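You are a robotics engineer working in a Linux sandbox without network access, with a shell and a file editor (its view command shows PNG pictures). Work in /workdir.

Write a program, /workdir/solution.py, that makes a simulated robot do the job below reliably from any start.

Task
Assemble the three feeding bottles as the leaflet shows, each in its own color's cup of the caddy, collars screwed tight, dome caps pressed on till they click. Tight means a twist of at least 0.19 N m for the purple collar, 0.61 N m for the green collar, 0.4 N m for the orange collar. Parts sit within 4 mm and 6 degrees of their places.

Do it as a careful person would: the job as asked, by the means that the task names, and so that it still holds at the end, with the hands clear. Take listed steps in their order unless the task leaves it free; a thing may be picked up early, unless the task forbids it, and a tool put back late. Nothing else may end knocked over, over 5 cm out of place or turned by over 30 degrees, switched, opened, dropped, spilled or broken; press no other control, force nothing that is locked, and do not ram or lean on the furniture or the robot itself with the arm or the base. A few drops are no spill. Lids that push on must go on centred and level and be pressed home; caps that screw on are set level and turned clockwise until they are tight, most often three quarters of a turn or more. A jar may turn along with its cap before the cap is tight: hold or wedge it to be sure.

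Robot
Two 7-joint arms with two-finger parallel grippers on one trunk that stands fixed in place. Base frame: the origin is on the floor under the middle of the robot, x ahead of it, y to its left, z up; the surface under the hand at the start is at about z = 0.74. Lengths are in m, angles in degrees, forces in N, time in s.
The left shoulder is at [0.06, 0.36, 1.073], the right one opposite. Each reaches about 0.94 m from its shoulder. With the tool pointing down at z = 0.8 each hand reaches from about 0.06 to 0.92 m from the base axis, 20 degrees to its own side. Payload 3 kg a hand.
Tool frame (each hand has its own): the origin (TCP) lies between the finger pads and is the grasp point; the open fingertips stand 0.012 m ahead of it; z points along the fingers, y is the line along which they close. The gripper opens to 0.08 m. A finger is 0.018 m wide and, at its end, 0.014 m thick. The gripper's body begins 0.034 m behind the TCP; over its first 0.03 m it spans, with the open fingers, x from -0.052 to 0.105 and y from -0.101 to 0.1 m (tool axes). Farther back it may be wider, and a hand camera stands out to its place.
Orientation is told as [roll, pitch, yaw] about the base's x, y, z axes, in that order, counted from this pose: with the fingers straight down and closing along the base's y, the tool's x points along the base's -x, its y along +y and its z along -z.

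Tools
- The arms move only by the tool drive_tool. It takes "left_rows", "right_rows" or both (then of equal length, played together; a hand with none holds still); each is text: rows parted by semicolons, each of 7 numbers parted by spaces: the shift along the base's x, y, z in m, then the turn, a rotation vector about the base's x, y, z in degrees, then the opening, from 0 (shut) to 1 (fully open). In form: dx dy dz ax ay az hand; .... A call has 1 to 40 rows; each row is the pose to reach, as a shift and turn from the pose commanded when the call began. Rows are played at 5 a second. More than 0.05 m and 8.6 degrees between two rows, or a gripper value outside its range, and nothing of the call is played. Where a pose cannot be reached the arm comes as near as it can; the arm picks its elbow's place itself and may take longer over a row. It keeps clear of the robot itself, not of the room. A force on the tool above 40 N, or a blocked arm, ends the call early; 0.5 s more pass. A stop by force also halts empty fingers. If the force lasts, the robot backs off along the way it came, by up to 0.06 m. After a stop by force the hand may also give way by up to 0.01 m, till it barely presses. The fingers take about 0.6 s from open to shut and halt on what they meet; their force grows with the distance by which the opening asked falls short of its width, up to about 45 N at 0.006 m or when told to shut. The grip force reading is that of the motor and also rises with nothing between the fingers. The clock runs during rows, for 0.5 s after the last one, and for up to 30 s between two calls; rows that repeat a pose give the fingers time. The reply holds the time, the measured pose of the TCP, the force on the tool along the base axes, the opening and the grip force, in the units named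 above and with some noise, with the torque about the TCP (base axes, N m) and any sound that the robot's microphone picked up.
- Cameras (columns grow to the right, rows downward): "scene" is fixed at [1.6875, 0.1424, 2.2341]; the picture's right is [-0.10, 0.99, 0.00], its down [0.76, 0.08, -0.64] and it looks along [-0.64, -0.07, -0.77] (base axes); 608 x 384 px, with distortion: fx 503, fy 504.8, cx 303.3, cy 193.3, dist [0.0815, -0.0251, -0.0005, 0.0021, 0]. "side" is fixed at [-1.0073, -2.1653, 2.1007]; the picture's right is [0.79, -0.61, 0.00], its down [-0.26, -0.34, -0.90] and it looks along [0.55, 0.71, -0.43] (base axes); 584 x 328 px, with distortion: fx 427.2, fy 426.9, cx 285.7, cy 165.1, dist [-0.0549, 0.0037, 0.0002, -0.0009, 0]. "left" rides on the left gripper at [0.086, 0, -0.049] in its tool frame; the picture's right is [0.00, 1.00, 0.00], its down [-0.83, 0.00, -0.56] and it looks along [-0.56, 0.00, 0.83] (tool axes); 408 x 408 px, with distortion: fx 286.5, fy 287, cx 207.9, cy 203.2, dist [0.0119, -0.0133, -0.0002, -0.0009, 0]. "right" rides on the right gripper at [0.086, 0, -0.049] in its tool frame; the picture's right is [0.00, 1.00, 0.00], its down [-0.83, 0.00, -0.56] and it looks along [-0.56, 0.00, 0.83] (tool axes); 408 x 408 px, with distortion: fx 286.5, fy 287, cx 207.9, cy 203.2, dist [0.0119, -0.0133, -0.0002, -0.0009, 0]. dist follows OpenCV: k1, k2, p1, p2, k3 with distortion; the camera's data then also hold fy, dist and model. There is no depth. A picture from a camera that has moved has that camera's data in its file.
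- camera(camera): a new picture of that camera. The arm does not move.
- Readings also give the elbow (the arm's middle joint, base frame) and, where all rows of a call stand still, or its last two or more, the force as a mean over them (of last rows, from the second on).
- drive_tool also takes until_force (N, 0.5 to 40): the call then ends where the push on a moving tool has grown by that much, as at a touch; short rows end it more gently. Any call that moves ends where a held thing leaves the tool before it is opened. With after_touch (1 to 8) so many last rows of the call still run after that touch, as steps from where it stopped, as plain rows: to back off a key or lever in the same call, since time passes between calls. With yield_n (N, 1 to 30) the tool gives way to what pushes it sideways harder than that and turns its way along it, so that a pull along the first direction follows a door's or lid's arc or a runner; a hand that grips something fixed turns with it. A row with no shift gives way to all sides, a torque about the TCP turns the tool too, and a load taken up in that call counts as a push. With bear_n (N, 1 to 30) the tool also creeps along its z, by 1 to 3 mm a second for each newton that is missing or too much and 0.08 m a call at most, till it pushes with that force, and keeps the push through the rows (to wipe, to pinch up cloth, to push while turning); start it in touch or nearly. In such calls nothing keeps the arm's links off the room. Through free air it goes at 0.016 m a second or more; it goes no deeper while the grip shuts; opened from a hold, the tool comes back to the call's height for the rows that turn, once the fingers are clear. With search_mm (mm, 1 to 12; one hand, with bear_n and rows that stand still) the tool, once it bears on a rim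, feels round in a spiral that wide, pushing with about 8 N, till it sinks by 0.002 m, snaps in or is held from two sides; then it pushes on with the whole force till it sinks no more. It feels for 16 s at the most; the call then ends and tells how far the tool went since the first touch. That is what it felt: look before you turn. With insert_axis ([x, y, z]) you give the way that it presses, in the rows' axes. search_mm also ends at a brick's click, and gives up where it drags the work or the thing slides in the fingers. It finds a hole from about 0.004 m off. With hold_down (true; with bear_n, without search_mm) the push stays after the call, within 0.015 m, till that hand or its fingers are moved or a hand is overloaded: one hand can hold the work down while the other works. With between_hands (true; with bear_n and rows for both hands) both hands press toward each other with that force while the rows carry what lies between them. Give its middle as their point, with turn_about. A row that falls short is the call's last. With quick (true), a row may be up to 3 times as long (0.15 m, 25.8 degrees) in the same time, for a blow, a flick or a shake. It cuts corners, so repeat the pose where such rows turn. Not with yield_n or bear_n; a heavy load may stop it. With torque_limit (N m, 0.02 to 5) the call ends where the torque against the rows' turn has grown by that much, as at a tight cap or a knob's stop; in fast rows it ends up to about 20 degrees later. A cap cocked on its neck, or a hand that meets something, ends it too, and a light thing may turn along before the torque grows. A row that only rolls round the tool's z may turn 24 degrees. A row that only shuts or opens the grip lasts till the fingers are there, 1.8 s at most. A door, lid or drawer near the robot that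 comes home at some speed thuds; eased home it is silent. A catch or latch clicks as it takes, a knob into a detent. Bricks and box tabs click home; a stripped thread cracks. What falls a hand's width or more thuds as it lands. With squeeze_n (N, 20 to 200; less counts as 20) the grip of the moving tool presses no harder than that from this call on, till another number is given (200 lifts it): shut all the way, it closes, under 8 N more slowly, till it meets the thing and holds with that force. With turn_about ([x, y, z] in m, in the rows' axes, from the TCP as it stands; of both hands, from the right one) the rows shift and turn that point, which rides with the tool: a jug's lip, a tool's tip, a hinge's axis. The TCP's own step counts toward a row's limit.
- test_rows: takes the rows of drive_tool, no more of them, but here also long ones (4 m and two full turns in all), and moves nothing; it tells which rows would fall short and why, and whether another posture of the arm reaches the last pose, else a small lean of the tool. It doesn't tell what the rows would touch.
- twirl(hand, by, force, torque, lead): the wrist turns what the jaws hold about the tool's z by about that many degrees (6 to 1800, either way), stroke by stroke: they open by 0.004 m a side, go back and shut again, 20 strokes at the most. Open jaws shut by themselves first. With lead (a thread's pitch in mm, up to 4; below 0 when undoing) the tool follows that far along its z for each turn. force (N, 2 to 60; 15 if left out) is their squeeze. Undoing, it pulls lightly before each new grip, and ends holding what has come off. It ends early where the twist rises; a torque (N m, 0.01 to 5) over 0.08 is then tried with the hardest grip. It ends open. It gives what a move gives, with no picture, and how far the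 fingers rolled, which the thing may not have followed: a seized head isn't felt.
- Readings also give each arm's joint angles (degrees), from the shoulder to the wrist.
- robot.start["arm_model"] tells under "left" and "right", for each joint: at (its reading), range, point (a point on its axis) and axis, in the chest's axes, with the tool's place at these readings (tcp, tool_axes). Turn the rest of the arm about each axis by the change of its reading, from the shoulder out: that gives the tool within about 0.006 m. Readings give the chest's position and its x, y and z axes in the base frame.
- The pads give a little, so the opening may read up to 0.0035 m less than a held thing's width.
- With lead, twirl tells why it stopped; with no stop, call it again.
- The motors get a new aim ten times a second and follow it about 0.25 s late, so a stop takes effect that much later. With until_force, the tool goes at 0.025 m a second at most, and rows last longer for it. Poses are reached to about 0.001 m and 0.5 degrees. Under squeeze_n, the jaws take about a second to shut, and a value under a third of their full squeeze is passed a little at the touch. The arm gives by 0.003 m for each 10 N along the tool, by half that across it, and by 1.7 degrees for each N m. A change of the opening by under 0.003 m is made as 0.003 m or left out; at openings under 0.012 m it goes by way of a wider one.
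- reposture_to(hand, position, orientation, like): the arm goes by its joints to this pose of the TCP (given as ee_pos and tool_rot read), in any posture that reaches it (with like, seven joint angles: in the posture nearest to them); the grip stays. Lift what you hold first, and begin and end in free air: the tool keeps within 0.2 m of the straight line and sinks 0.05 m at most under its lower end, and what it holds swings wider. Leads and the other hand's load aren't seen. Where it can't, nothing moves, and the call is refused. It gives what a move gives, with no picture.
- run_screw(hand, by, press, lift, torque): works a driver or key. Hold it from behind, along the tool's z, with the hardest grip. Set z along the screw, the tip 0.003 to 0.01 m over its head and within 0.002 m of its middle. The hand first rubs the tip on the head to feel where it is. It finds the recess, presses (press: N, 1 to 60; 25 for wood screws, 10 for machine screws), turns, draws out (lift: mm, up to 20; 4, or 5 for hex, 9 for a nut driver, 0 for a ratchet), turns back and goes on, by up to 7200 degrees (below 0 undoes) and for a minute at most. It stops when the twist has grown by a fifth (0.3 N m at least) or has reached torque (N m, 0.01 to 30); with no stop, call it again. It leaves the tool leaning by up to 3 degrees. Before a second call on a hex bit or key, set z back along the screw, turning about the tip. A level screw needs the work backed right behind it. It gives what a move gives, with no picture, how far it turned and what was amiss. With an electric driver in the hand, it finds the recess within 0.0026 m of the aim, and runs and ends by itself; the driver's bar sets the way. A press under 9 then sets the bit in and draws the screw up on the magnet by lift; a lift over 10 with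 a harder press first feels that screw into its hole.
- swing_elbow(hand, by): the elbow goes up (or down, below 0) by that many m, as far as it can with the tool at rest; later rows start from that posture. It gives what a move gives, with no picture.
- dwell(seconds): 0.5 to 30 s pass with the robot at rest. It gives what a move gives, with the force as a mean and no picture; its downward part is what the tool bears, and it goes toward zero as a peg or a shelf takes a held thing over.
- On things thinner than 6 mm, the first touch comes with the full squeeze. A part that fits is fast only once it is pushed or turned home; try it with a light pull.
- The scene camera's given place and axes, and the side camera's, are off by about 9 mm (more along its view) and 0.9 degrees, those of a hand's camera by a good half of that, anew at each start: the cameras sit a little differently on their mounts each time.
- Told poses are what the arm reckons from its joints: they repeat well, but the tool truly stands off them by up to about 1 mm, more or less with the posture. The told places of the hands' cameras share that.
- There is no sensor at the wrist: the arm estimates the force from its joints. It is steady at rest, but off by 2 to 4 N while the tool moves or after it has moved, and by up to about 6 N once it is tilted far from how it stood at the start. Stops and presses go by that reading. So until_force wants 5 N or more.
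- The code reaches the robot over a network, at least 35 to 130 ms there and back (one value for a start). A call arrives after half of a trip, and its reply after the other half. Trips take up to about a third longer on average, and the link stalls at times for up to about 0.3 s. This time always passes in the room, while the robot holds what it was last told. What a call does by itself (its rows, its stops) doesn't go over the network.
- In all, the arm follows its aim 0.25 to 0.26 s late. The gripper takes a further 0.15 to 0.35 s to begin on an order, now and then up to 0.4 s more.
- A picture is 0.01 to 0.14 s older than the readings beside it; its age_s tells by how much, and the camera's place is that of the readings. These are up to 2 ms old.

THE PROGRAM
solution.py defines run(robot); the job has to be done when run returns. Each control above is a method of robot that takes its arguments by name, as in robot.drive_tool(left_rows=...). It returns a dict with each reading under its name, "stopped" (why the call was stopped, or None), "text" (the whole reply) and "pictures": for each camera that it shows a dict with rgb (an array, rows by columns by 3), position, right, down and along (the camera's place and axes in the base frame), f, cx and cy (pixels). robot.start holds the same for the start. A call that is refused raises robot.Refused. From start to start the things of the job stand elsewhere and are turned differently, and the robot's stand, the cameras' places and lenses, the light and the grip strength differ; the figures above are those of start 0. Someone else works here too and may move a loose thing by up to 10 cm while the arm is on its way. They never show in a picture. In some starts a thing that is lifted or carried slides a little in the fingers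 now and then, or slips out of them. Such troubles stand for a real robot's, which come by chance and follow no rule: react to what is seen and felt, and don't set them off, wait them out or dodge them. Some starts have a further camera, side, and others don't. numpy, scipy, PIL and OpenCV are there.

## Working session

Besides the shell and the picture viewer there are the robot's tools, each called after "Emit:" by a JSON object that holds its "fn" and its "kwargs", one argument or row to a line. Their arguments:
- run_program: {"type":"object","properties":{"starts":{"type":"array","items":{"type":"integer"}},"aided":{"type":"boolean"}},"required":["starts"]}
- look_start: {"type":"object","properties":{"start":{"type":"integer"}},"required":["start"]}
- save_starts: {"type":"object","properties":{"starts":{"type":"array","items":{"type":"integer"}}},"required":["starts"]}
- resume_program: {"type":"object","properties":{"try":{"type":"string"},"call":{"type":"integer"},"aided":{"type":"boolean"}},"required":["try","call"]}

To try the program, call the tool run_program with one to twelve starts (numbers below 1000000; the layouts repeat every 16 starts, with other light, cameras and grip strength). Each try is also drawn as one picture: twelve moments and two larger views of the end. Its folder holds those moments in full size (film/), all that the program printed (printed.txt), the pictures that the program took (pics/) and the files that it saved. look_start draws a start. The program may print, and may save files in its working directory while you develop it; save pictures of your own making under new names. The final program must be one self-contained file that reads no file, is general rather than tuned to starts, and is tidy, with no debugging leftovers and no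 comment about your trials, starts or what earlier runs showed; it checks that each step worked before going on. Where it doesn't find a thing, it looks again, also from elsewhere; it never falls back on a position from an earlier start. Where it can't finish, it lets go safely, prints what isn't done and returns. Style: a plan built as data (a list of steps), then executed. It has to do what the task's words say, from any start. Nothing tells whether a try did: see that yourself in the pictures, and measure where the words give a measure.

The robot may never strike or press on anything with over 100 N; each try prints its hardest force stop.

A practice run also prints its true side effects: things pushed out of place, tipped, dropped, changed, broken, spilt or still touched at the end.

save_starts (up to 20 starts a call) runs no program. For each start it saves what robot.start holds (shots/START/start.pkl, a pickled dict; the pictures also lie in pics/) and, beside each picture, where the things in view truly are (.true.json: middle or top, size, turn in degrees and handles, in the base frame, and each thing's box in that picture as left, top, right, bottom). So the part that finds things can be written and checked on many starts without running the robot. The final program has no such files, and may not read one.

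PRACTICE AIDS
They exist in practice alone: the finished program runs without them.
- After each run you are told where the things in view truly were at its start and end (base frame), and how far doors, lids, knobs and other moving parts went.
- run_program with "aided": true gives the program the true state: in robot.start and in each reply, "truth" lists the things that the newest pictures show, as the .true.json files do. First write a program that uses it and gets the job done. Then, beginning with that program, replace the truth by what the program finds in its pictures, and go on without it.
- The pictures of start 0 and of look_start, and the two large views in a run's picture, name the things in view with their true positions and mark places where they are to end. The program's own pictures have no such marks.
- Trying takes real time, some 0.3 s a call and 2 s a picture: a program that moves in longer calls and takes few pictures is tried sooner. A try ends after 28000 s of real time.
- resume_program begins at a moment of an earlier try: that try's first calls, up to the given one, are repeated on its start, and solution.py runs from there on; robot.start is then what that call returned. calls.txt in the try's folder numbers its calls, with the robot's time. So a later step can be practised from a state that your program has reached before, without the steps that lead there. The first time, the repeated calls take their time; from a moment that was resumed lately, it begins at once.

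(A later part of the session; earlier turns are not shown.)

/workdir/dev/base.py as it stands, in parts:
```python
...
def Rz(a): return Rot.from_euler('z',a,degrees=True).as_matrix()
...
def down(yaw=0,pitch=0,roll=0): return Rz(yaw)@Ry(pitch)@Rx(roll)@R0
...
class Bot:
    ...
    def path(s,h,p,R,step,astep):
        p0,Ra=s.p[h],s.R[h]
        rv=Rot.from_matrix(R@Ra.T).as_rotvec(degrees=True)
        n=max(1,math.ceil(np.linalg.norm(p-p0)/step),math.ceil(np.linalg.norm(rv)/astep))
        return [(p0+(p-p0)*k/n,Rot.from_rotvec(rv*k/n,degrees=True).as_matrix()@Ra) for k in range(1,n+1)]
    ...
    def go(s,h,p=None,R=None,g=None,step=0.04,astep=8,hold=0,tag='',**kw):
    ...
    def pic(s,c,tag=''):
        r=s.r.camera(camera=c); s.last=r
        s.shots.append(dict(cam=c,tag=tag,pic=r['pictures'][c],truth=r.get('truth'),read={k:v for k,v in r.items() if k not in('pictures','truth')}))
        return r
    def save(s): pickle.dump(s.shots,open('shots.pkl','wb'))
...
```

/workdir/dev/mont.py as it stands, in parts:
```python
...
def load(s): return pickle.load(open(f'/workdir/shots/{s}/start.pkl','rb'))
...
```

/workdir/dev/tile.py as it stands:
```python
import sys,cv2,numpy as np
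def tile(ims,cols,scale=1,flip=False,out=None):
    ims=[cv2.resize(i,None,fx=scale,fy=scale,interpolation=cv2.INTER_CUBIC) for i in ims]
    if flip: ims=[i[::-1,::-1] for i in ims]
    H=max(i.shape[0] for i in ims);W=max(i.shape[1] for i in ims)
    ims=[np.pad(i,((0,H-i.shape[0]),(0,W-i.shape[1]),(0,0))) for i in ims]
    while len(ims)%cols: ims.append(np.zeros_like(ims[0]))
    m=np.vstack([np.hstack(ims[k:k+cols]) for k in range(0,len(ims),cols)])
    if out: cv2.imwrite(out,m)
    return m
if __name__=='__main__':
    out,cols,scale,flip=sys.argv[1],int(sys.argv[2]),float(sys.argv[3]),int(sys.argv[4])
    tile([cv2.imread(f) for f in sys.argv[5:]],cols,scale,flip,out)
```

Emit:
{"fn": "run_program", "kwargs": {
  "starts": [1],
  "aided": true
}}

```text
start 1: the program ran to its end; ended at 58 s after 35 calls; force stops 2, the hardest at 56 N; side effects: fb green collar is still touched; picture: runs/004_start1/film.png
truly, at the start (base frame, m): bottle caddy middle [0.713, 0.005, 0.758], turned -101.0 degrees; purple feeding bottle middle [0.601, 0.236, 0.793], turned -83.0 degrees; bottle nipple middle [0.44, -0.191, 0.762], turned -79.0 degrees; green feeding bottle middle [0.677, -0.269, 0.793], turned -176.0 degrees; bottle nipple middle [0.556, -0.012, 0.762], turned 144.0 degrees; orange feeding bottle middle [0.737, 0.198, 0.793], turned -93.0 degrees; bottle nipple middle [0.629, -0.177, 0.762], turned 44.0 degrees; purple collar middle [0.53, -0.211, 0.752], turned -79.0 degrees; purple dome cap middle [0.442, 0.124, 0.76], turned 144.0 degrees; green collar middle [0.498, 0.229, 0.752], turned -3.0 degrees; green dome cap middle [0.726, -0.179, 0.76], turned -27.0 degrees; orange collar middle [0.764, -0.329, 0.752], turned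 -59.0 degrees; orange dome cap middle [0.6, 0.088, 0.76], turned -15.0 degrees; leaflet middle [0.902, 0.075, 0.873], turned -88.0 degrees
truly, at the end (base frame, m): bottle caddy middle [0.713, 0.005, 0.758], turned -101.0 degrees; purple feeding bottle middle [0.571, 0.161, 0.793], turned -95.0 degrees; bottle nipple middle [0.44, -0.191, 0.762], turned -79.0 degrees; green feeding bottle middle [0.677, -0.269, 0.793], turned -176.0 degrees; bottle nipple middle [0.556, -0.012, 0.762], turned 144.0 degrees; orange feeding bottle middle [0.737, 0.198, 0.793], turned -93.0 degrees; bottle nipple middle [0.629, -0.177, 0.762], turned 44.0 degrees; purple collar middle [0.53, -0.211, 0.752], turned -79.0 degrees; purple dome cap middle [0.442, 0.124, 0.76], turned 144.0 degrees; green collar middle [0.729, 0.083, 0.841], turned -3.0 degrees; green dome cap middle [0.726, -0.179, 0.76], turned -27.0 degrees; orange collar middle [0.764, -0.329, 0.752], turned -59.0 degrees; orange dome cap middle [0.6, 0.088, 0.76], turned -15.0 degrees; leaflet middle [0.902, 0.075, 0.873], turned -88.0 degrees
 56 N
[45.6]  left p=[0.4923, 0.2264, 0.7935] r=[2.3, -2.3, -0.7] F=[0.8, 0.5, -0.3] T=[-0.02, -0.02, 0.0] w=0.08 gf=0.0 q=[-58.5, 52.5, 67.6, 138.9, -80.7, 50.2, 69.7] stop=None
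    >> stops so far: 2, the hardest at 56 N
[47.2]  left p=[0.4924, 0.2262, 0.7548] r=[2.0, -2.4, -0.7] F=[-0.6, 3.1, 7.2] T=[-0.35, 0.13, -0.06] w=0.0796 gf=0.0 q=[-53.8, 55.5, 60.9, 136.6, -86.2, 47.8, 72.5] stop=None
    >> stops so far: 2, the hardest at 56 N
[50.0] grip left p=[0.4923, 0.2259, 0.7545] r=[2.0, -2.5, -1.0] F=[1.0, -0.5, 0.9] T=[0.12, -0.11, -0.09] w=0.0536 gf=20.0 q=[-53.7, 55.4, 60.8, 136.6, -86.5, 47.6, 72.5] stop=None
    >> stops so far: 2, the hardest at 56 N
[51.7]  left p=[0.4919, 0.2267, 0.973] r=[2.1, -2.5, -0.9] F=[-0.7, -0.3, -0.9] T=[0.13, -0.21, -0.13] w=0.0536 gf=20.1 q=[-80.1, 48.0, 101.8, 140.5, -56.8, 65.5, 57.2] stop=None
    >> stops so far: 2, the hardest at 56 N
[53.6]  left p=[0.7221, 0.0831, 0.9737] r=[2.0, -2.5, -0.9] F=[0.3, -0.4, 0.0] T=[-0.11, 0.08, -0.01] w=0.0536 gf=20.0 q=[-20.8, 57.7, 68.2, 80.1, -56.8, 77.2, 48.7] stop=None
    >> stops so far: 2, the hardest at 56 N
[55.0]  left p=[0.7234, 0.0829, 0.878] r=[2.0, -2.5, -1.0] F=[3.3, 1.0, -0.9] T=[0.02, 0.23, -0.15] w=0.0536 gf=19.7 q=[-19.5, 64.1, 63.0, 82.3, -62.1, 69.7, 51.0] stop=None
    >> stops so far: 2, the hardest at 56 N
      T bottle caddy [0.713, 0.005, 0.758] -101.0 0 [0.74, 0.775]
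      T purple feeding bottle [0.571, 0.161, 0.793] -95.0 0 [0.74, 0.846]
      T bottle nipple [0.44, -0.191, 0.762] -79.0 0 [0.74, 0.785]
      T bottle nipple [0.556, -0.012, 0.762] 144.0 0 [0.74, 0.785]
      T bottle nipple [0.629, -0.177, 0.762] 44.0 0 [0.74, 0.785]
      T purple dome cap [0.442, 0.124, 0.76] 144.0 0 [0.74, 0.781]
      T green collar [0.728, 0.082, 0.876] -3.0 0 [0.864, 0.888]
[58.0] collar down left p=[0.7236, 0.0832, 0.8436] r=[2.0, -2.5, -0.9] F=[0.9, 2.5, 0.0] T=[-0.2, 0.06, -0.05] w=0.0536 gf=19.5 q=[-18.3, 66.3, 60.3, 81.9, -63.3, 66.9, 51.4] stop=None
    >> stops so far: 2, the hardest at 56 N
      T bottle caddy [0.713, 0.005, 0.758] -101.0 0 [0.74, 0.775]
      T purple feeding bottle [0.571, 0.161, 0.793] -95.0 0 [0.74, 0.846]
      T bottle nipple [0.44, -0.191, 0.762] -79.0 0 [0.74, 0.785]
      T bottle nipple [0.556, -0.012, 0.762] 144.0 0 [0.74, 0.785]
      T bottle nipple [0.629, -0.177, 0.762] 44.0 0 [0.74, 0.785]
      T purple dome cap [0.442, 0.124, 0.76] 144.0 0 [0.74, 0.781]
      T green collar [0.729, 0.083, 0.841] -3.0 0 [0.829, 0.854]
```

```bash
cd /workdir; grep -v '  T ' runs/004_start1/printed.txt | cut -c1-250 | head -42
```

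```text
[2.3]  right p=[0.6116, -0.0536, 0.9556] r=[0.1, -34.8, 49.8] F=[-1.6, -1.1, -0.7] T=[-0.12, -0.2, 0.16] w=0.08 gf=0.1 q=[8.6, 16.5, 24.2, 127.2, 44.7, 6.6, -63.1] stop=None
[3.5]  left p=[0.6013, 0.2364, 0.9797] r=[-0.2, -0.2, 0.2] F=[0.6, -0.4, -1.0] T=[-0.06, -0.02, -0.07] w=0.08 gf=0.0 q=[9.3, 7.4, 3.6, 123.6, -0.4, 48.8, 13.3] stop=None
[4.6]  left p=[0.6011, 0.2364, 0.8811] r=[-0.1, -0.1, 0.2] F=[-0.3, 0.5, -0.3] T=[0.02, -0.09, -0.08] w=0.08 gf=0.0 q=[9.5, 17.5, 3.3, 126.4, -1.6, 36.0, 14.1] stop=None
[6.2]  left p=[0.6006, 0.2363, 0.8406] r=[-0.1, -0.1, 0.2] F=[0.6, -0.4, -0.5] T=[0.05, 0.0, -0.05] w=0.08 gf=0.0 q=[9.8, 22.5, 3.0, 126.3, -2.1, 31.1, 14.5] stop=None
[10.5] grip left p=[0.6006, 0.2363, 0.8407] r=[-0.1, -0.1, 0.2] F=[0.7, -0.3, -0.5] T=[0.05, 0.02, -0.05] w=0.0 gf=0.0 q=[9.8, 22.5, 3.0, 126.4, -2.1, 31.1, 14.5] stop=None
[11.9]  left p=[0.6004, 0.236, 0.9801] r=[-0.1, -0.1, 0.2] F=[2.2, -0.6, -0.9] T=[-0.03, 0.18, -0.2] w=0.0 gf=0.0 q=[9.3, 7.3, 3.7, 123.7, -0.5, 49.0, 13.5] stop=None
[13.4]  left p=[0.7284, 0.0851, 0.9799] r=[0.1, 0.1, 0.2] F=[1.3, 0.6, -0.3] T=[-0.1, 0.02, -0.08] w=0.0 gf=0.1 q=[17.8, 36.4, 6.1, 79.4, -4.0, 64.5, 24.7] stop=None
[14.6]  left p=[0.7291, 0.0851, 0.885] r=[-0.1, -0.1, 0.2] F=[1.4, 0.8, 0.5] T=[-0.08, 0.06, -0.09] w=0.0 gf=0.1 q=[18.0, 42.9, 5.5, 83.0, -4.6, 54.2, 24.9] stop=None
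[17.1] bottle down left p=[0.7287, 0.0853, 0.8397] r=[-0.1, -0.1, 0.2] F=[0.4, 1.2, -0.4] T=[-0.12, -0.09, -0.16] w=0.0 gf=0.0 q=[18.3, 46.9, 5.2, 83.0, -4.9, 50.2, 25.1] stop=None
[19.1]  left p=[0.7286, 0.0854, 0.8396] r=[-0.1, -0.1, 0.2] F=[0.3, 1.7, -0.2] T=[-0.13, -0.1, -0.17] w=0.0559 gf=0.0 q=[18.3, 46.9, 5.2, 83.0, -4.9, 50.1, 25.1] stop=None
[20.6]  left p=[0.728, 0.0859, 0.9803] r=[-0.1, -0.1, 0.2] F=[-0.5, 1.9, -0.2] T=[-0.13, -0.02, -0.03] w=0.0559 gf=0.1 q=[17.9, 36.1, 5.8, 79.9, -3.8, 64.1, 24.5] stop=None
[23.7]  left p=[0.6342, 0.0382, 0.9815] r=[-0.8, 1.3, 7.1] F=[3.3, 5.2, 0.9] T=[-0.46, 0.11, -0.2] w=0.0798 gf=0.0 q=[-26.7, 54.0, 75.1, 95.1, -52.5, 74.7, 65.3] stop=stopped in row 5 (right hand): the force on the tool passed its limit at 56 N (the 
    >> left hand out of reach, approached as far as the arm can: row 5 (row 5: the arm would meet the other arm; short by 0.019 m and 0.0 degrees) | stops so far: 1, the hardest at 56 N | stopped in row 5 (right hand): the force on the tool passed it
[25.0]  left p=[0.6132, 0.0234, 0.914] r=[-3.1, 3.6, 8.9] F=[1.6, 0.7, 0.2] T=[-0.04, 0.2, -0.2] w=0.0798 gf=0.0 q=[-26.1, 58.9, 71.8, 99.8, -55.6, 67.7, 70.4] stop=stopped in row 4 (right hand): the force on the tool passed its limit at 40 N (the re
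    >> left hand out of reach, approached as far as the arm can: row 4 (row 4: the arm would meet the other arm; short by 0.015 m and 0.0 degrees) | stops so far: 2, the hardest at 56 N | stopped in row 4 (right hand): the force on the tool passed it
[28.0]  left p=[0.5808, 0.0014, 0.8224] r=[-5.2, 5.2, 9.0] F=[9.9, 9.0, 20.9] T=[-1.5, 1.3, 0.09] w=0.0798 gf=0.2 q=[-22.9, 65.0, 65.3, 103.6, -61.5, 58.2, 75.5] stop=None
    >> left hand out of reach, approached as far as the arm can: row 12 (row 12: the arm would meet the other arm; short by 0.006 m and 0.0 degrees) | stops so far: 2, the hardest at 56 N
[32.5] grip left p=[0.5809, 0.0019, 0.8213] r=[-5.3, 5.4, 9.0] F=[8.1, 9.2, 19.4] T=[-1.49, 1.08, 0.09] w=0.0 gf=0.2 q=[-22.9, 65.0, 65.1, 103.6, -61.2, 58.0, 75.2] stop=None
    >> stops so far: 2, the hardest at 56 N
[33.3]  left p=[0.5798, 0.0024, 0.8252] r=[-4.9, 5.8, 9.3] F=[10.6, 8.2, 13.4] T=[-1.27, 1.41, 0.14] w=0.0 gf=0.0 q=[-22.9, 64.6, 65.4, 103.6, -60.4, 58.7, 75.2] stop=None
    >> left hand out of reach, approached as far as the arm can: row 1 (row 1: the arm would meet the other arm; short by 0.025 m and 0.0 degrees) | stops so far: 2, the hardest at 56 N
[35.2]  left p=[0.7229, 0.0827, 0.9734] r=[-2.8, 3.2, 8.6] F=[-0.5, -0.6, -1.0] T=[0.01, -0.03, -0.07] w=0.0 gf=0.0 q=[-21.1, 60.4, 69.5, 76.6, -51.6, 79.0, 54.6] stop=None
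    >> stops so far: 2, the hardest at 56 N
[36.3]  left p=[0.7228, 0.0826, 0.8783] r=[-2.8, 3.2, 8.6] F=[-0.5, 0.5, -1.4] T=[-0.08, -0.13, -0.16] w=0.0 gf=0.0 q=[-20.5, 66.9, 65.0, 79.3, -56.8, 71.4, 56.3] stop=None
    >> stops so far: 2, the hardest at 56 N
[38.9] nipple down left p=[0.7231, 0.083, 0.8507] r=[-2.8, 3.2, 8.6] F=[-0.2, 1.8, -0.1] T=[-0.29, -0.11, -0.17] w=0.0 gf=0.2 q=[-19.7, 68.5, 62.9, 79.3, -57.6, 69.0, 56.3] stop=None
    >> stops so far: 2, the hardest at 56 N
[40.7]  left p=[0.7232, 0.0831, 0.8508] r=[-2.8, 3.2, 8.6] F=[-0.2, 1.8, -0.1] T=[-0.28, -0.11, -0.19] w=0.0399 gf=0.0 q=[-19.8, 68.5, 62.9, 79.3, -57.6, 69.0, 56.3] stop=None
    >> stops so far: 2, the hardest at 56 N
[42.1]  left p=[0.7229, 0.0834, 0.9731] r=[-2.8, 3.2, 8.6] F=[0.6, 3.0, -0.7] T=[-0.34, -0.03, -0.13] w=0.0399 gf=0.0 q=[-21.6, 61.1, 70.4, 76.7, -52.6, 79.5, 55.0] stop=None
    >> stops so far: 2, the hardest at 56 N
[44.1]  left p=[0.4927, 0.2271, 0.9735] r=[2.2, -2.6, -0.6] F=[0.1, 1.6, -1.9] T=[-0.13, -0.12, -0.03] w=0.08 gf=0.1 q=[-79.6, 49.1, 101.7, 140.3, -57.8, 66.5, 58.2] stop=None
    >> stops so far: 2, the hardest at 56 N
[45.6]  left p=[0.4923, 0.2264, 0.7935] r=[2.3, -2.3, -0.7] F=[0.8, 0.5, -0.3] T=[-0.02, -0.02, 0.0] w=0.08 gf=0.0 q=[-58.5, 52.5, 67.6, 138.9, -80.7, 50.2, 69.7] stop=None
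    >> stops so far: 2, the hardest at 56 N
[47.2]  left p=[0.4924, 0.2262, 0.7548] r=[2.0, -2.4, -0.7] F=[-0.6, 3.1, 7.2] T=[-0.35, 0.13, -0.06] w=0.0796 gf=0.0 q=[-53.8, 55.5, 60.9, 136.6, -86.2, 47.8, 72.5] stop=None
    >> stops so far: 2, the hardest at 56 N
[50.0] grip left p=[0.4923, 0.2259, 0.7545] r=[2.0, -2.5, -1.0] F=[1.0, -0.5, 0.9] T=[0.12, -0.11, -0.09] w=0.0536 gf=20.0 q=[-53.7, 55.4, 60.8, 136.6, -86.5, 47.6, 72.5] stop=None
    >> stops so far: 2, the hardest at 56 N
[51.7]  left p=[0.4919, 0.2267, 0.973] r=[2.1, -2.5, -0.9] F=[-0.7, -0.3, -0.9] T=[0.13, -0.21, -0.13] w=0.0536 gf=20.1 q=[-80.1, 48.0, 101.8, 140.5, -56.8, 65.5, 57.2] stop=None
    >> stops so far: 2, the hardest at 56 N
[53.6]  left p=[0.7221, 0.0831, 0.9737] r=[2.0, -2.5, -0.9] F=[0.3, -0.4, 0.0] T=[-0.11, 0.08, -0.01] w=0.0536 gf=20.0 q=[-20.8, 57.7, 68.2, 80.1, -56.8, 77.2, 48.7] stop=None
```

View /workdir/runs/004_start1/film.png

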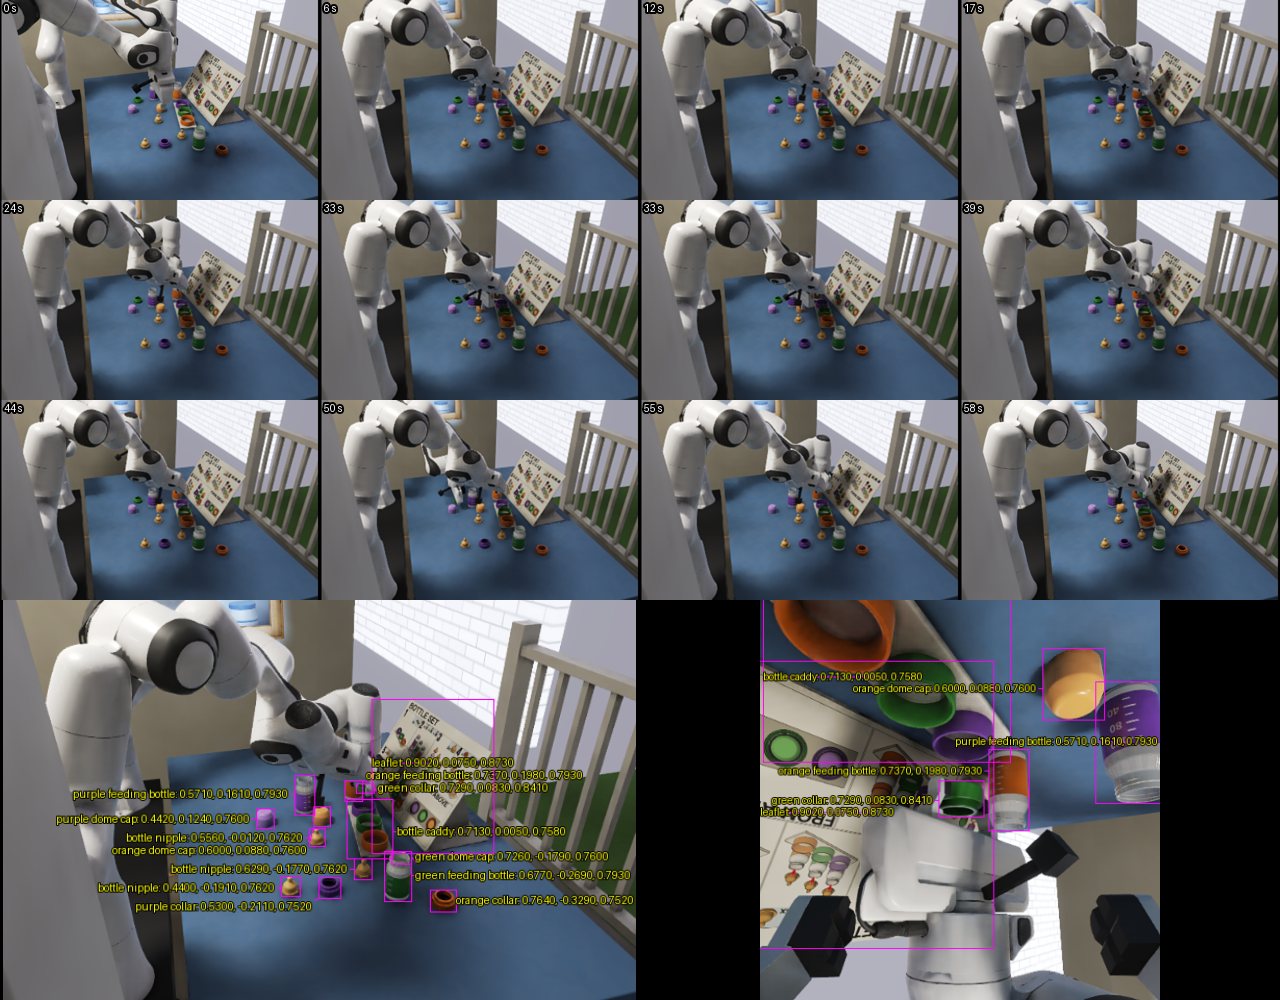

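```bash
cd /workdir; cat > dev/e3.py <<'E'
def tr(b,names):
    for t in b.last.get('truth') or []:
        if any(n in t['name'] for n in names) and np.hypot(t['centre'][0]-0.72,t['centre'][1]-0.05)<0.07: print('      T',t['name'],t['centre'],t['yaw'],t['tilt'],t['foot_top_z'])
def run(robot):
    b=Bot(robot); h='left'
    a=np.radians(-101); cup=np.array([0.713,0.005])-0.082*np.array([np.cos(a),np.sin(a)])
    b.go('right',[0.4,-0.4,1.05])
    def pick(name,t,zg,zt=0.98):
        b.go(h,[*t,0.98],down(0),g=1); b.go(h,[*t,0.89]); b.pic(h,'pre')
        t=min((x['centre'][:2] for x in b.last['truth'] if name in x['name']),key=lambda c:np.hypot(*(np.array(c)-t)))
        b.go(h,[*t,0.89]); b.go(h,[*t,zg+0.02]); b.go(h,[*t,zg],step=0.01)
        b.go(h,g=0,hold=5,squeeze_n=20,tag='grip'); b.go(h,[*t,zt]); b.go(h,[*cup,zt])
    def look(tag): b.pic(h,tag); tr(b,['caddy','purple f','green coll','purple dome','nipple'])
    pick('purple f',(0.601,0.236),0.841,0.98)
    b.go(h,[*cup,0.885]); look('bottle over'); b.go(h,[*cup,0.84],step=0.005,until_force=6,tag='bottle down')
    b.go(h,g=0.7,hold=3); b.go(h,[*cup,0.92]); look('bottle')
    pick('nipple',(0.556,-0.012),0.7625)
    b.go(h,[*cup,0.885]); look('nipple over'); b.go(h,[*cup,0.855],step=0.003,until_force=5,tag='nipple down'); look('nipple down')
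    b.go(h,g=0.5,hold=3); b.go(h,[*cup,0.92]); look('nipple')
    pick('green coll',(0.498,0.229),0.760)
    b.go(h,[*cup,0.92]); look('collar over'); b.go(h,[*cup,0.85],step=0.003,until_force=6,tag='collar down'); look('collar down')
    b.save()
E
cat dev/base.py dev/e3.py > solution.py
```

```text
(no output)
```

Emit:
{"fn": "run_program", "kwargs": {
  "starts": [1],
  "aided": true
}}

```text
start 1: the program ran to its end; ended at 58 s after 45 calls; force stops 0; side effects: fb green collar is still touched; picture: runs/005_start1/film.png
truly, at the start (base frame, m): bottle caddy middle [0.713, 0.005, 0.758], turned -101.0 degrees; purple feeding bottle middle [0.601, 0.236, 0.793], turned -83.0 degrees; bottle nipple middle [0.44, -0.191, 0.762], turned -79.0 degrees; green feeding bottle middle [0.677, -0.269, 0.793], turned -176.0 degrees; bottle nipple middle [0.556, -0.012, 0.762], turned 144.0 degrees; orange feeding bottle middle [0.737, 0.198, 0.793], turned -93.0 degrees; bottle nipple middle [0.629, -0.177, 0.762], turned 44.0 degrees; purple collar middle [0.53, -0.211, 0.752], turned -79.0 degrees; purple dome cap middle [0.442, 0.124, 0.76], turned 144.0 degrees; green collar middle [0.498, 0.229, 0.752], turned -3.0 degrees; green dome cap middle [0.726, -0.179, 0.76], turned -27.0 degrees; orange collar middle [0.764, -0.329, 0.752], turned -59.0 degrees; orange dome cap middle [0.6, 0.088, 0.76], turned -15.0 degrees; leaflet middle [0.902, 0.075, 0.873], turned -88.0 degrees
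truly, at the end (base frame, m): bottle caddy middle [0.713, 0.004, 0.758], turned -101.0 degrees; purple feeding bottle middle [0.729, 0.085, 0.802], turned -81.0 degrees; bottle nipple middle [0.44, -0.191, 0.762], turned -79.0 degrees; green feeding bottle middle [0.677, -0.269, 0.793], turned -176.0 degrees; bottle nipple middle [0.729, 0.085, 0.872], turned 144.0 degrees; orange feeding bottle middle [0.737, 0.198, 0.793], turned -93.0 degrees; bottle nipple middle [0.629, -0.177, 0.762], turned 44.0 degrees; purple collar middle [0.53, -0.211, 0.752], turned -79.0 degrees; purple dome cap middle [0.442, 0.124, 0.76], turned 144.0 degrees; green collar middle [0.729, 0.085, 0.855], turned -3.0 degrees; green dome cap middle [0.726, -0.179, 0.76], turned -27.0 degrees; orange collar middle [0.764, -0.329, 0.752], turned -59.0 degrees; orange dome cap middle [0.6, 0.088, 0.76], turned -15.0 degrees; leaflet middle [0.902, 0.075, 0.873], turned -88.0 degrees
=[-0.31, 0.15, -0.15] w=0.08 gf=0.0 q=[12.5, -8.2, 4.2, 142.9, 0.8, 45.1, 16.2] stop=None
[42.1]  left p=[0.4972, 0.2295, 0.8897] r=[0.1, 0.1, 0.1] F=[0.5, 2.9, -0.1] T=[-0.32, -0.02, -0.06] w=0.08 gf=0.1 q=[12.2, 3.3, 4.3, 145.7, -0.6, 31.1, 17.2] stop=None
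[42.9]  left p=[0.4972, 0.2295, 0.8899] r=[0.1, 0.1, 0.1] F=[0.6, 3.0, -0.3] T=[-0.31, -0.03, -0.09] w=0.08 gf=0.0 q=[12.2, 3.3, 4.3, 145.7, -0.7, 31.1, 17.2] stop=None
[44.0]  left p=[0.4975, 0.2288, 0.7798] r=[0.1, 0.1, 0.1] F=[0.6, 1.2, 0.0] T=[-0.12, -0.06, -0.04] w=0.08 gf=0.1 q=[13.3, 21.4, 2.7, 143.9, -4.0, 15.0, 19.8] stop=None
[45.2]  left p=[0.4977, 0.229, 0.7597] r=[0.1, 0.1, 0.1] F=[0.6, 0.6, 0.4] T=[-0.21, 0.04, -0.1] w=0.08 gf=0.1 q=[13.8, 24.9, 2.1, 142.9, -4.5, 12.3, 20.1] stop=None
[48.1] grip left p=[0.4977, 0.229, 0.7597] r=[0.1, 0.1, 0.1] F=[0.7, 0.6, 0.3] T=[-0.22, 0.03, -0.08] w=0.0533 gf=20.9 q=[13.8, 24.9, 2.1, 142.9, -4.5, 12.3, 20.1] stop=None
[49.9]  left p=[0.498, 0.2293, 0.9799] r=[0.1, 0.1, 0.1] F=[1.9, 1.9, -1.7] T=[-0.19, 0.13, -0.06] w=0.0533 gf=20.7 q=[11.8, -8.0, 4.9, 142.5, 0.8, 45.7, 16.1] stop=None
[51.8]  left p=[0.729, 0.0855, 0.9796] r=[0.1, 0.1, 0.1] F=[1.9, 1.3, -0.2] T=[0.03, 0.12, -0.22] w=0.0533 gf=20.6 q=[17.4, 36.6, 6.6, 79.2, -4.4, 64.6, 24.7] stop=None
[52.8]  left p=[0.7286, 0.0852, 0.9204] r=[0.1, 0.0, 0.1] F=[0.3, -0.2, 1.1] T=[0.08, -0.16, -0.07] w=0.0533 gf=20.3 q=[17.6, 40.2, 6.2, 82.2, -4.9, 57.9, 25.0] stop=None
      T bottle caddy [0.713, 0.004, 0.758] -101.0 0 [0.74, 0.775]
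      T purple feeding bottle [0.729, 0.085, 0.802] -81.0 0 [0.749, 0.855]
      T bottle nipple [0.729, 0.085, 0.872] 144.0 0 [0.849, 0.894]
      T green collar [0.728, 0.085, 0.913] -3.0 0 [0.901, 0.925]
[57.7] collar down left p=[0.7287, 0.0854, 0.8629] r=[0.1, 0.0, 0.1] F=[-0.1, 0.6, 0.3] T=[-0.12, -0.15, 0.1] w=0.0533 gf=20.4 q=[17.8, 44.9, 5.8, 83.0, -5.2, 52.5, 25.2] stop=stopped in row 22 (left hand): the force on the tool changed by as much as was asked; the commanded pose now lies on the row's line, as far along as the tool got
    >> stopped in row 22 (left hand): the force on the tool changed by as much as was asked; the commanded pose now lies on the row's line, as far along as the tool got
      T bottle caddy [0.713, 0.004, 0.758] -101.0 0 [0.74, 0.775]
      T purple feeding bottle [0.729, 0.085, 0.802] -81.0 0 [0.749, 0.855]
      T bottle nipple [0.729, 0.085, 0.872] 144.0 0 [0.849, 0.894]
      T green collar [0.729, 0.085, 0.855] -3.0 0 [0.843, 0.868]
```

```bash
cd /workdir; grep -E -A5 'grip|down' runs/005_start1/printed.txt | cut -c1-200 | sed 's/q=\[.*\] //' | head -50; python3 - <<'E'
import pickle,sys,cv2
sys.path.insert(0,'dev')
from tile import tile
S=pickle.load(open('runs/005_start1/shots.pkl','rb'))
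print([s['tag'] for s in S])
tile([s['pic']['rgb'][...,::-1].copy() for s in S if s['tag']!='pre'],4,1.15,1,'v/a.png')
E
```

```text
[10.6] grip left p=[0.601, 0.2361, 0.8409] r=[0.0, -0.1, 0.1] F=[1.1, 0.0, 0.9] T=[0.01, 0.0, 0.0] w=0.0439 gf=16.9 stop=None
[12.0]  left p=[0.6006, 0.2359, 0.9796] r=[0.0, 0.0, 0.1] F=[3.7, 0.6, -1.1] T=[-0.15, 0.37, -0.19] w=0.043 gf=18.3 stop=None
[13.5]  left p=[0.7287, 0.0854, 0.9796] r=[0.0, -0.1, 0.1] F=[0.1, 0.8, -0.9] T=[-0.13, -0.13, -0.05] w=0.043 gf=18.2 stop=None
[14.7]  left p=[0.7291, 0.0852, 0.8857] r=[-0.1, -0.2, 0.1] F=[1.4, 0.6, -1.6] T=[-0.04, -0.01, -0.13] w=0.043 gf=18.8 stop=None
      T bottle caddy [0.713, 0.005, 0.758] -101.0 0 [0.74, 0.775]
      T purple feeding bottle [0.729, 0.085, 0.836] -81.0 0 [0.783, 0.889]
[17.2] bottle down left p=[0.7292, 0.0855, 0.8522] r=[0.0, -0.1, 0.1] F=[0.9, 2.4, 0.4] T=[-0.12, 0.01, -0.07] w=0.043 gf=18.8 stop=stopped in row 9 (left h
    >> stopped in row 9 (left hand): the force on the tool changed by as much as was asked; the commanded pose now lies on the row's line, as far along as the tool got
[18.9]  left p=[0.7292, 0.0855, 0.8522] r=[0.0, -0.1, 0.1] F=[0.8, 2.0, 0.5] T=[-0.12, 0.02, -0.06] w=0.0561 gf=0.0 stop=None
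[19.9]  left p=[0.7283, 0.0861, 0.9201] r=[0.0, -0.1, 0.1] F=[0.4, 0.8, -2.7] T=[-0.05, 0.07, -0.15] w=0.0561 gf=0.0 stop=None
      T bottle caddy [0.713, 0.004, 0.758] -101.0 0 [0.74, 0.775]
      T purple feeding bottle [0.729, 0.085, 0.802] -81.0 0 [0.749, 0.855]
--
[29.6] grip left p=[0.5557, -0.0117, 0.7628] r=[0.1, 0.1, 0.1] F=[1.4, 0.8, -1.2] T=[-0.1, 0.04, -0.05] w=0.0262 gf=18.3 stop=None
[31.4]  left p=[0.5551, -0.0115, 0.98] r=[0.2, 0.1, 0.0] F=[1.1, 1.1, 0.2] T=[-0.16, 0.01, -0.13] w=0.0262 gf=18.2 stop=None
[32.9]  left p=[0.7277, 0.0854, 0.9803] r=[0.0, 0.1, 0.0] F=[1.3, 1.7, -1.0] T=[-0.34, 0.15, -0.04] w=0.0262 gf=18.3 stop=None
[34.1]  left p=[0.7281, 0.0857, 0.8851] r=[0.1, 0.0, 0.1] F=[0.0, 2.3, -0.2] T=[-0.36, -0.05, -0.12] w=0.0262 gf=18.4 stop=None
      T bottle caddy [0.713, 0.004, 0.758] -101.0 0 [0.74, 0.775]
      T purple feeding bottle [0.729, 0.085, 0.802] -81.0 0 [0.749, 0.855]
--
[36.1] nipple down left p=[0.7282, 0.0857, 0.8725] r=[0.1, 0.1, 0.1] F=[0.9, -0.9, 0.2] T=[0.06, 0.1, -0.08] w=0.0262 gf=18.9 stop=stopped in row 7 (left ha
    >> stopped in row 7 (left hand): the force on the tool changed by as much as was asked; the commanded pose now lies on the row's line, as far along as the tool got
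      T bottle caddy [0.713, 0.004, 0.758] -101.0 0 [0.74, 0.775]
      T purple feeding bottle [0.729, 0.085, 0.803] -81.0 0 [0.749, 0.856]
      T bottle nipple [0.729, 0.085, 0.872] 144.0 0 [0.849, 0.895]
[37.9]  left p=[0.7282, 0.0857, 0.8725] r=[0.1, 0.1, 0.1] F=[0.9, -0.9, 0.1] T=[0.06, 0.08, -0.1] w=0.0401 gf=0.1 stop=None
--
[48.1] grip left p=[0.4977, 0.229, 0.7597] r=[0.1, 0.1, 0.1] F=[0.7, 0.6, 0.3] T=[-0.22, 0.03, -0.08] w=0.0533 gf=20.9 stop=None
[49.9]  left p=[0.498, 0.2293, 0.9799] r=[0.1, 0.1, 0.1] F=[1.9, 1.9, -1.7] T=[-0.19, 0.13, -0.06] w=0.0533 gf=20.7 stop=None
[51.8]  left p=[0.729, 0.0855, 0.9796] r=[0.1, 0.1, 0.1] F=[1.9, 1.3, -0.2] T=[0.03, 0.12, -0.22] w=0.0533 gf=20.6 stop=None
[52.8]  left p=[0.7286, 0.0852, 0.9204] r=[0.1, 0.0, 0.1] F=[0.3, -0.2, 1.1] T=[0.08, -0.16, -0.07] w=0.0533 gf=20.3 stop=None
      T bottle caddy [0.713, 0.004, 0.758] -101.0 0 [0.74, 0.775]
      T purple feeding bottle [0.729, 0.085, 0.802] -81.0 0 [0.749, 0.855]
--
[57.7] collar down left p=[0.7287, 0.0854, 0.8629] r=[0.1, 0.0, 0.1] F=[-0.1, 0.6, 0.3] T=[-0.12, -0.15, 0.1] w=0.0533 gf=20.4 stop=stopped in row 22 (left 
    >> stopped in row 22 (left hand): the force on the tool changed by as much as was asked; the commanded pose now lies on the row's line, as far along as the tool got
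      T bottle caddy [0.713, 0.004, 0.758] -101.0 0 [0.74, 0.775]
      T purple feeding bottle [0.729, 0.085, 0.802] -81.0 0 [0.749, 0.855]
      T bottle nipple [0.729, 0.085, 0.872] 144.0 0 [0.849, 0.894]
      T green collar [0.729, 0.085, 0.855] -3.0 0 [0.843, 0.868]
['pre', 'bottle over', 'bottle', 'pre', 'nipple over', 'nipple down', 'nipple', 'pre', 'collar over', 'collar down']
```

View /workdir/v/a.png

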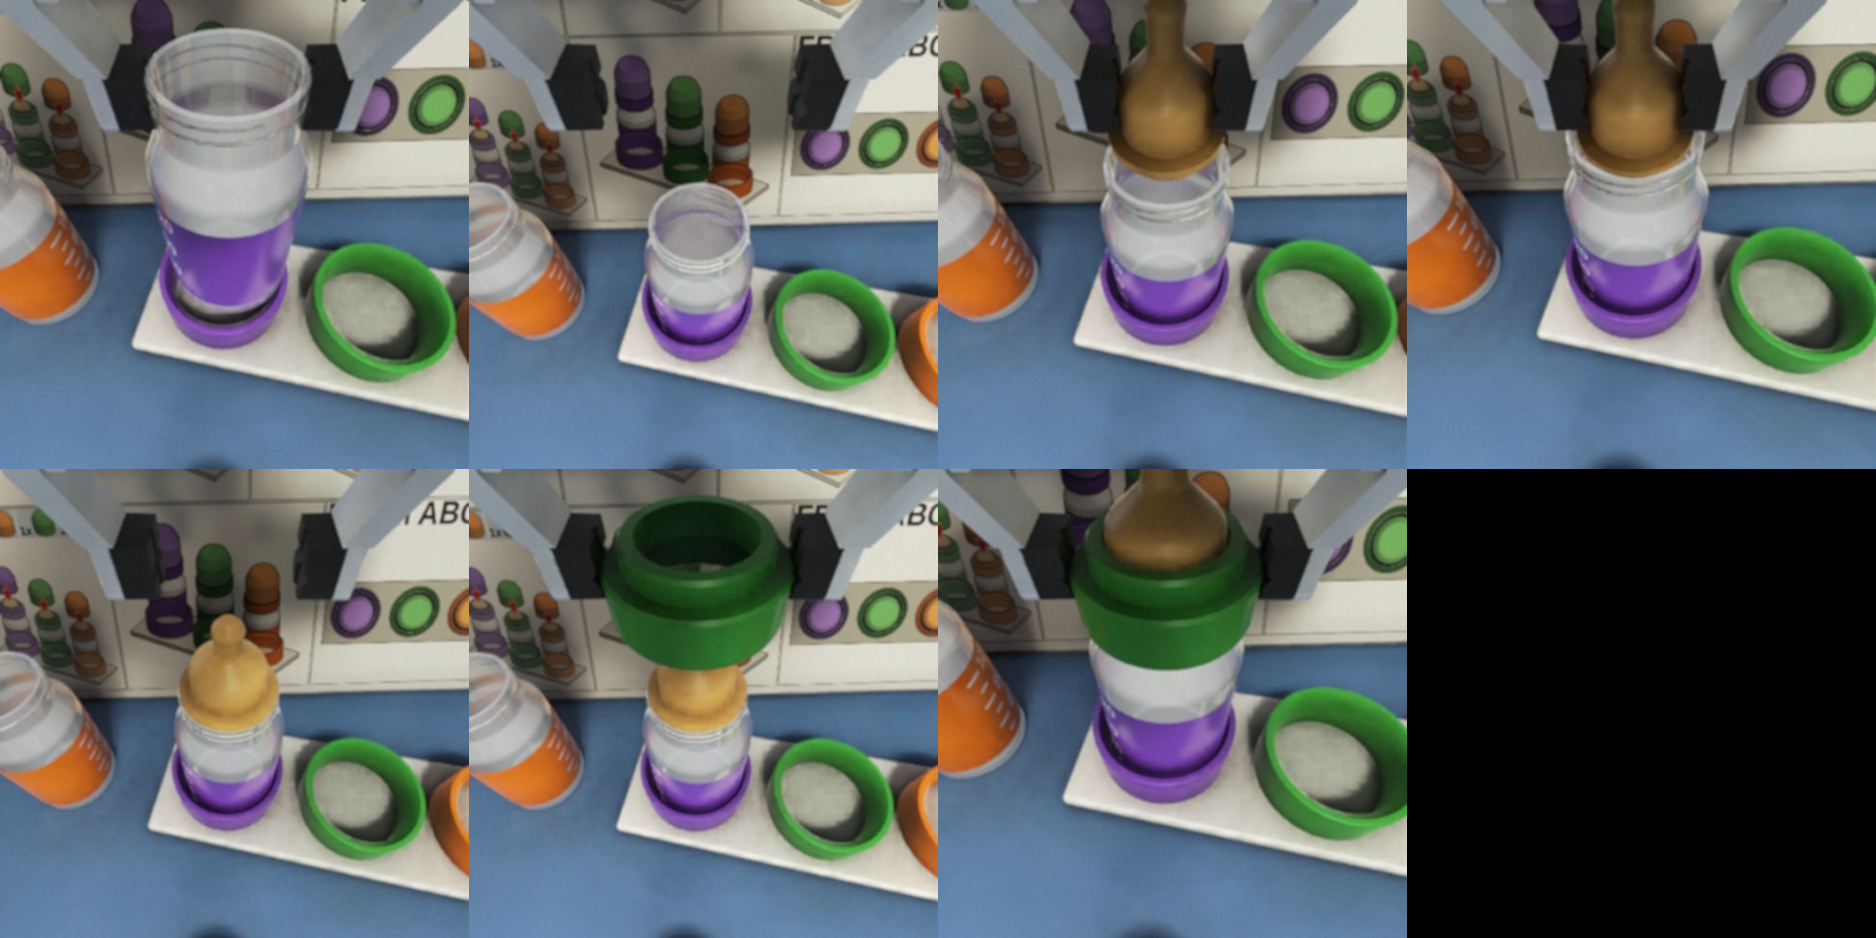

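```bash
cd /workdir; tail -3 runs/005_start1/calls.txt; cat > dev/e4.py <<'E'
def tr(b,names):
    for t in b.last.get('truth') or []:
        if any(n in t['name'] for n in names) and np.hypot(t['centre'][0]-0.72,t['centre'][1]-0.05)<0.07: print('      T',t['name'],t['centre'],t['yaw'],t['tilt'],t['foot_top_z'])
def run(robot):
    b=Bot(robot); h='left'
    def look(tag): b.pic(h,tag); tr(b,['caddy','purple f','green coll','purple dome','nipple'])
    b.g[h]=0
    b.go(h,g=0,hold=3,squeeze_n=60)
    for k in range(3):
        b.go(h,R=Rz(-30)@b.R[h],bear_n=5,astep=8,tag='turn'); look('t')
    b.go(h,R=Rz(90)@b.R[h],bear_n=5,astep=8,tag='back'); look('t')
    b.go(h,hold=10,bear_n=28,tag='press'); look('t')
    for k in range(3):
        b.go(h,R=Rz(-30)@b.R[h],bear_n=28,astep=8,tag='turn'); look('t')
    b.save()
E
cat dev/base.py dev/e4.py > solution.py
```

```text
43 52.8 s camera
44 57.7 s drive_tool
45 57.8 s camera
```

Emit:
{"fn": "resume_program", "kwargs": {
  "try": "005_start1",
  "call": 45,
  "aided": true
}}

```text
start 1: the program ran to its end; ended at 73 s after 17 calls; force stops 0; side effects: fb green collar is still touched; picture: runs/006_start1/film.png
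truly, at the start (base frame, m): bottle caddy middle [0.713, 0.005, 0.758], turned -101.0 degrees; purple feeding bottle middle [0.601, 0.236, 0.793], turned -83.0 degrees; bottle nipple middle [0.44, -0.191, 0.762], turned -79.0 degrees; green feeding bottle middle [0.677, -0.269, 0.793], turned -176.0 degrees; bottle nipple middle [0.556, -0.012, 0.762], turned 144.0 degrees; orange feeding bottle middle [0.737, 0.198, 0.793], turned -93.0 degrees; bottle nipple middle [0.629, -0.177, 0.762], turned 44.0 degrees; purple collar middle [0.53, -0.211, 0.752], turned -79.0 degrees; purple dome cap middle [0.442, 0.124, 0.76], turned 144.0 degrees; green collar middle [0.498, 0.229, 0.752], turned -3.0 degrees; green dome cap middle [0.726, -0.179, 0.76], turned -27.0 degrees; orange collar middle [0.764, -0.329, 0.752], turned -59.0 degrees; orange dome cap middle [0.6, 0.088, 0.76], turned -15.0 degrees; leaflet middle [0.902, 0.075, 0.873], turned -88.0 degrees
truly, at the end (base frame, m): bottle caddy middle [0.713, 0.004, 0.758], turned -101.0 degrees; purple feeding bottle middle [0.731, 0.087, 0.802], turned -167.0 degrees; bottle nipple middle [0.44, -0.191, 0.762], turned -79.0 degrees; green feeding bottle middle [0.677, -0.269, 0.793], turned -176.0 degrees; bottle nipple middle [0.731, 0.086, 0.872], turned 54.0 degrees; orange feeding bottle middle [0.737, 0.198, 0.793], turned -93.0 degrees; bottle nipple middle [0.629, -0.177, 0.762], turned 44.0 degrees; purple collar middle [0.53, -0.211, 0.752], turned -79.0 degrees; purple dome cap middle [0.442, 0.124, 0.76], turned 144.0 degrees; green collar middle [0.732, 0.086, 0.855], turned -93.0 degrees; green dome cap middle [0.726, -0.179, 0.76], turned -27.0 degrees; orange collar middle [0.764, -0.329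, 0.752], turned -59.0 degrees; orange dome cap middle [0.6, 0.088, 0.76], turned -15.0 degrees; leaflet middle [0.902, 0.075, 0.873], turned -88.0 degrees
04, 0.758] -101.0 0 [0.74, 0.775]
      T purple feeding bottle [0.73, 0.086, 0.803] -161.0 0 [0.749, 0.856]
      T bottle nipple [0.729, 0.085, 0.872] 60.0 0 [0.849, 0.894]
      T green collar [0.729, 0.085, 0.855] -93.0 0 [0.843, 0.868]
[66.3] back left p=[0.7292, 0.0857, 0.863] r=[0.1, -0.4, -0.3] F=[0.9, 3.1, 5.1] T=[-0.04, 0.02, -0.15] w=0.0531 gf=33.0 q=[18.3, 44.7, 5.1, 83.3, -4.8, 51.9, 24.7] stop=None
      T bottle caddy [0.713, 0.004, 0.758] -101.0 0 [0.74, 0.775]
      T purple feeding bottle [0.728, 0.085, 0.802] -78.0 0 [0.749, 0.856]
      T bottle nipple [0.729, 0.085, 0.872] 143.0 0 [0.849, 0.894]
      T green collar [0.729, 0.086, 0.855] -4.0 0 [0.843, 0.868]
[69.1] press left p=[0.7306, 0.0857, 0.8628] r=[0.2, -0.9, -0.2] F=[-5.6, 6.8, 28.8] T=[0.1, 0.12, -0.14] w=0.0531 gf=33.5 q=[18.5, 45.0, 4.9, 83.0, -5.1, 51.6, 24.9] stop=None
      T bottle caddy [0.713, 0.004, 0.758] -101.0 0 [0.74, 0.776]
      T purple feeding bottle [0.729, 0.085, 0.803] -78.0 1 [0.749, 0.856]
      T bottle nipple [0.73, 0.085, 0.872] 143.0 1 [0.849, 0.895]
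      T green collar [0.731, 0.085, 0.855] -3.0 1 [0.843, 0.868]
[70.5] turn left p=[0.7325, 0.0867, 0.8626] r=[0.1, -0.9, -29.5] F=[-3.2, 6.3, 28.2] T=[-0.14, 0.04, 0.26] w=0.0531 gf=33.3 q=[14.0, 45.5, 10.5, 82.8, -9.5, 51.7, -2.3] stop=None
      T bottle caddy [0.713, 0.004, 0.758] -101.0 0 [0.74, 0.776]
      T purple feeding bottle [0.731, 0.087, 0.803] -107.0 0 [0.749, 0.856]
      T bottle nipple [0.732, 0.086, 0.872] 114.0 0 [0.849, 0.894]
      T green collar [0.732, 0.086, 0.855] -33.0 0 [0.843, 0.868]
[71.9] turn left p=[0.7322, 0.0859, 0.8625] r=[0.1, -0.6, -59.7] F=[-3.3, 5.4, 27.2] T=[-0.15, 0.16, 0.12] w=0.0531 gf=33.3 q=[9.7, 46.4, 16.1, 82.2, -14.2, 52.8, -30.2] stop=None
      T bottle caddy [0.713, 0.004, 0.758] -101.0 0 [0.74, 0.776]
      T purple feeding bottle [0.731, 0.087, 0.803] -137.0 0 [0.749, 0.856]
      T bottle nipple [0.731, 0.086, 0.872] 84.0 0 [0.849, 0.894]
      T green collar [0.732, 0.086, 0.855] -63.0 0 [0.843, 0.868]
[73.3] turn left p=[0.7318, 0.0861, 0.8623] r=[0.2, -0.3, -89.5] F=[-0.2, 5.3, 26.4] T=[-0.03, 0.44, 0.14] w=0.0531 gf=33.1 q=[5.9, 47.5, 21.2, 81.9, -19.0, 53.9, -57.4] stop=None
      T bottle caddy [0.713, 0.004, 0.758] -101.0 0 [0.74, 0.775]
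      T purple feeding bottle [0.731, 0.087, 0.802] -167.0 0 [0.749, 0.855]
      T bottle nipple [0.731, 0.086, 0.872] 54.0 0 [0.849, 0.894]
      T green collar [0.732, 0.086, 0.855] -93.0 0 [0.843, 0.867]
```

```bash
cd /workdir; sed -n 28,36p runs/005_start1/calls.txt; cat > dev/e4.py <<'E'
def tr(b,names):
    for t in b.last.get('truth') or []:
        if any(n in t['name'] for n in names) and np.hypot(t['centre'][0]-0.72,t['centre'][1]-0.05)<0.07: print('      T',t['name'],t['centre'],t['yaw'],t['tilt'],t['foot_top_z'])
def run(robot):
    b=Bot(robot); h='left'
    cup=np.array([0.729,0.085])
    def look(tag): b.pic(h,tag); tr(b,['caddy','purple f','purple coll','purple dome','nipple'])
    def pick(name,t,zg,zt=0.98):
        b.go(h,[*b.p[h][:2],0.98]); b.go(h,[*t,0.98],down(0),g=1); b.go(h,[*t,0.89]); b.pic(h,'pre')
        t=min((x['centre'][:2] for x in b.last['truth'] if name in x['name']),key=lambda c:np.hypot(*(np.array(c)-t)))
        b.go(h,[*t,0.89]); b.go(h,[*t,zg+0.02]); b.go(h,[*t,zg],step=0.01)
        b.go(h,g=0,hold=5,squeeze_n=20,tag='grip'); b.go(h,[*t,zt]); b.go(h,[*cup,zt],down(60))
    b.go('right',[0.3,-0.6,1.05])
    pick('purple coll',(0.53,-0.211),0.760)
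    b.go(h,[*cup,0.92]); look('collar over'); b.go(h,[*cup,0.85],step=0.003,until_force=6,tag='collar down'); look('collar down')
    b.go(h,g=0,hold=3,squeeze_n=60)
    for k in range(3):
        b.go(h,R=Rz(-30)@b.R[h],bear_n=5,astep=8,tag='turn'); look('t')
    b.go(h,hold=10,bear_n=28,tag='press'); look('t')
    for k in range(3):
        b.go(h,R=Rz(-30)@b.R[h],bear_n=28,astep=8,tag='turn'); look('t')
    b.save()
E
cat dev/base.py dev/e4.py > solution.py
```

```text
28 36.1 s drive_tool
29 36.2 s camera
30 37.9 s drive_tool
31 38.9 s drive_tool
32 38.9 s camera
33 40.9 s drive_tool
34 42.1 s drive_tool
35 42.1 s camera
36 42.9 s drive_tool
```

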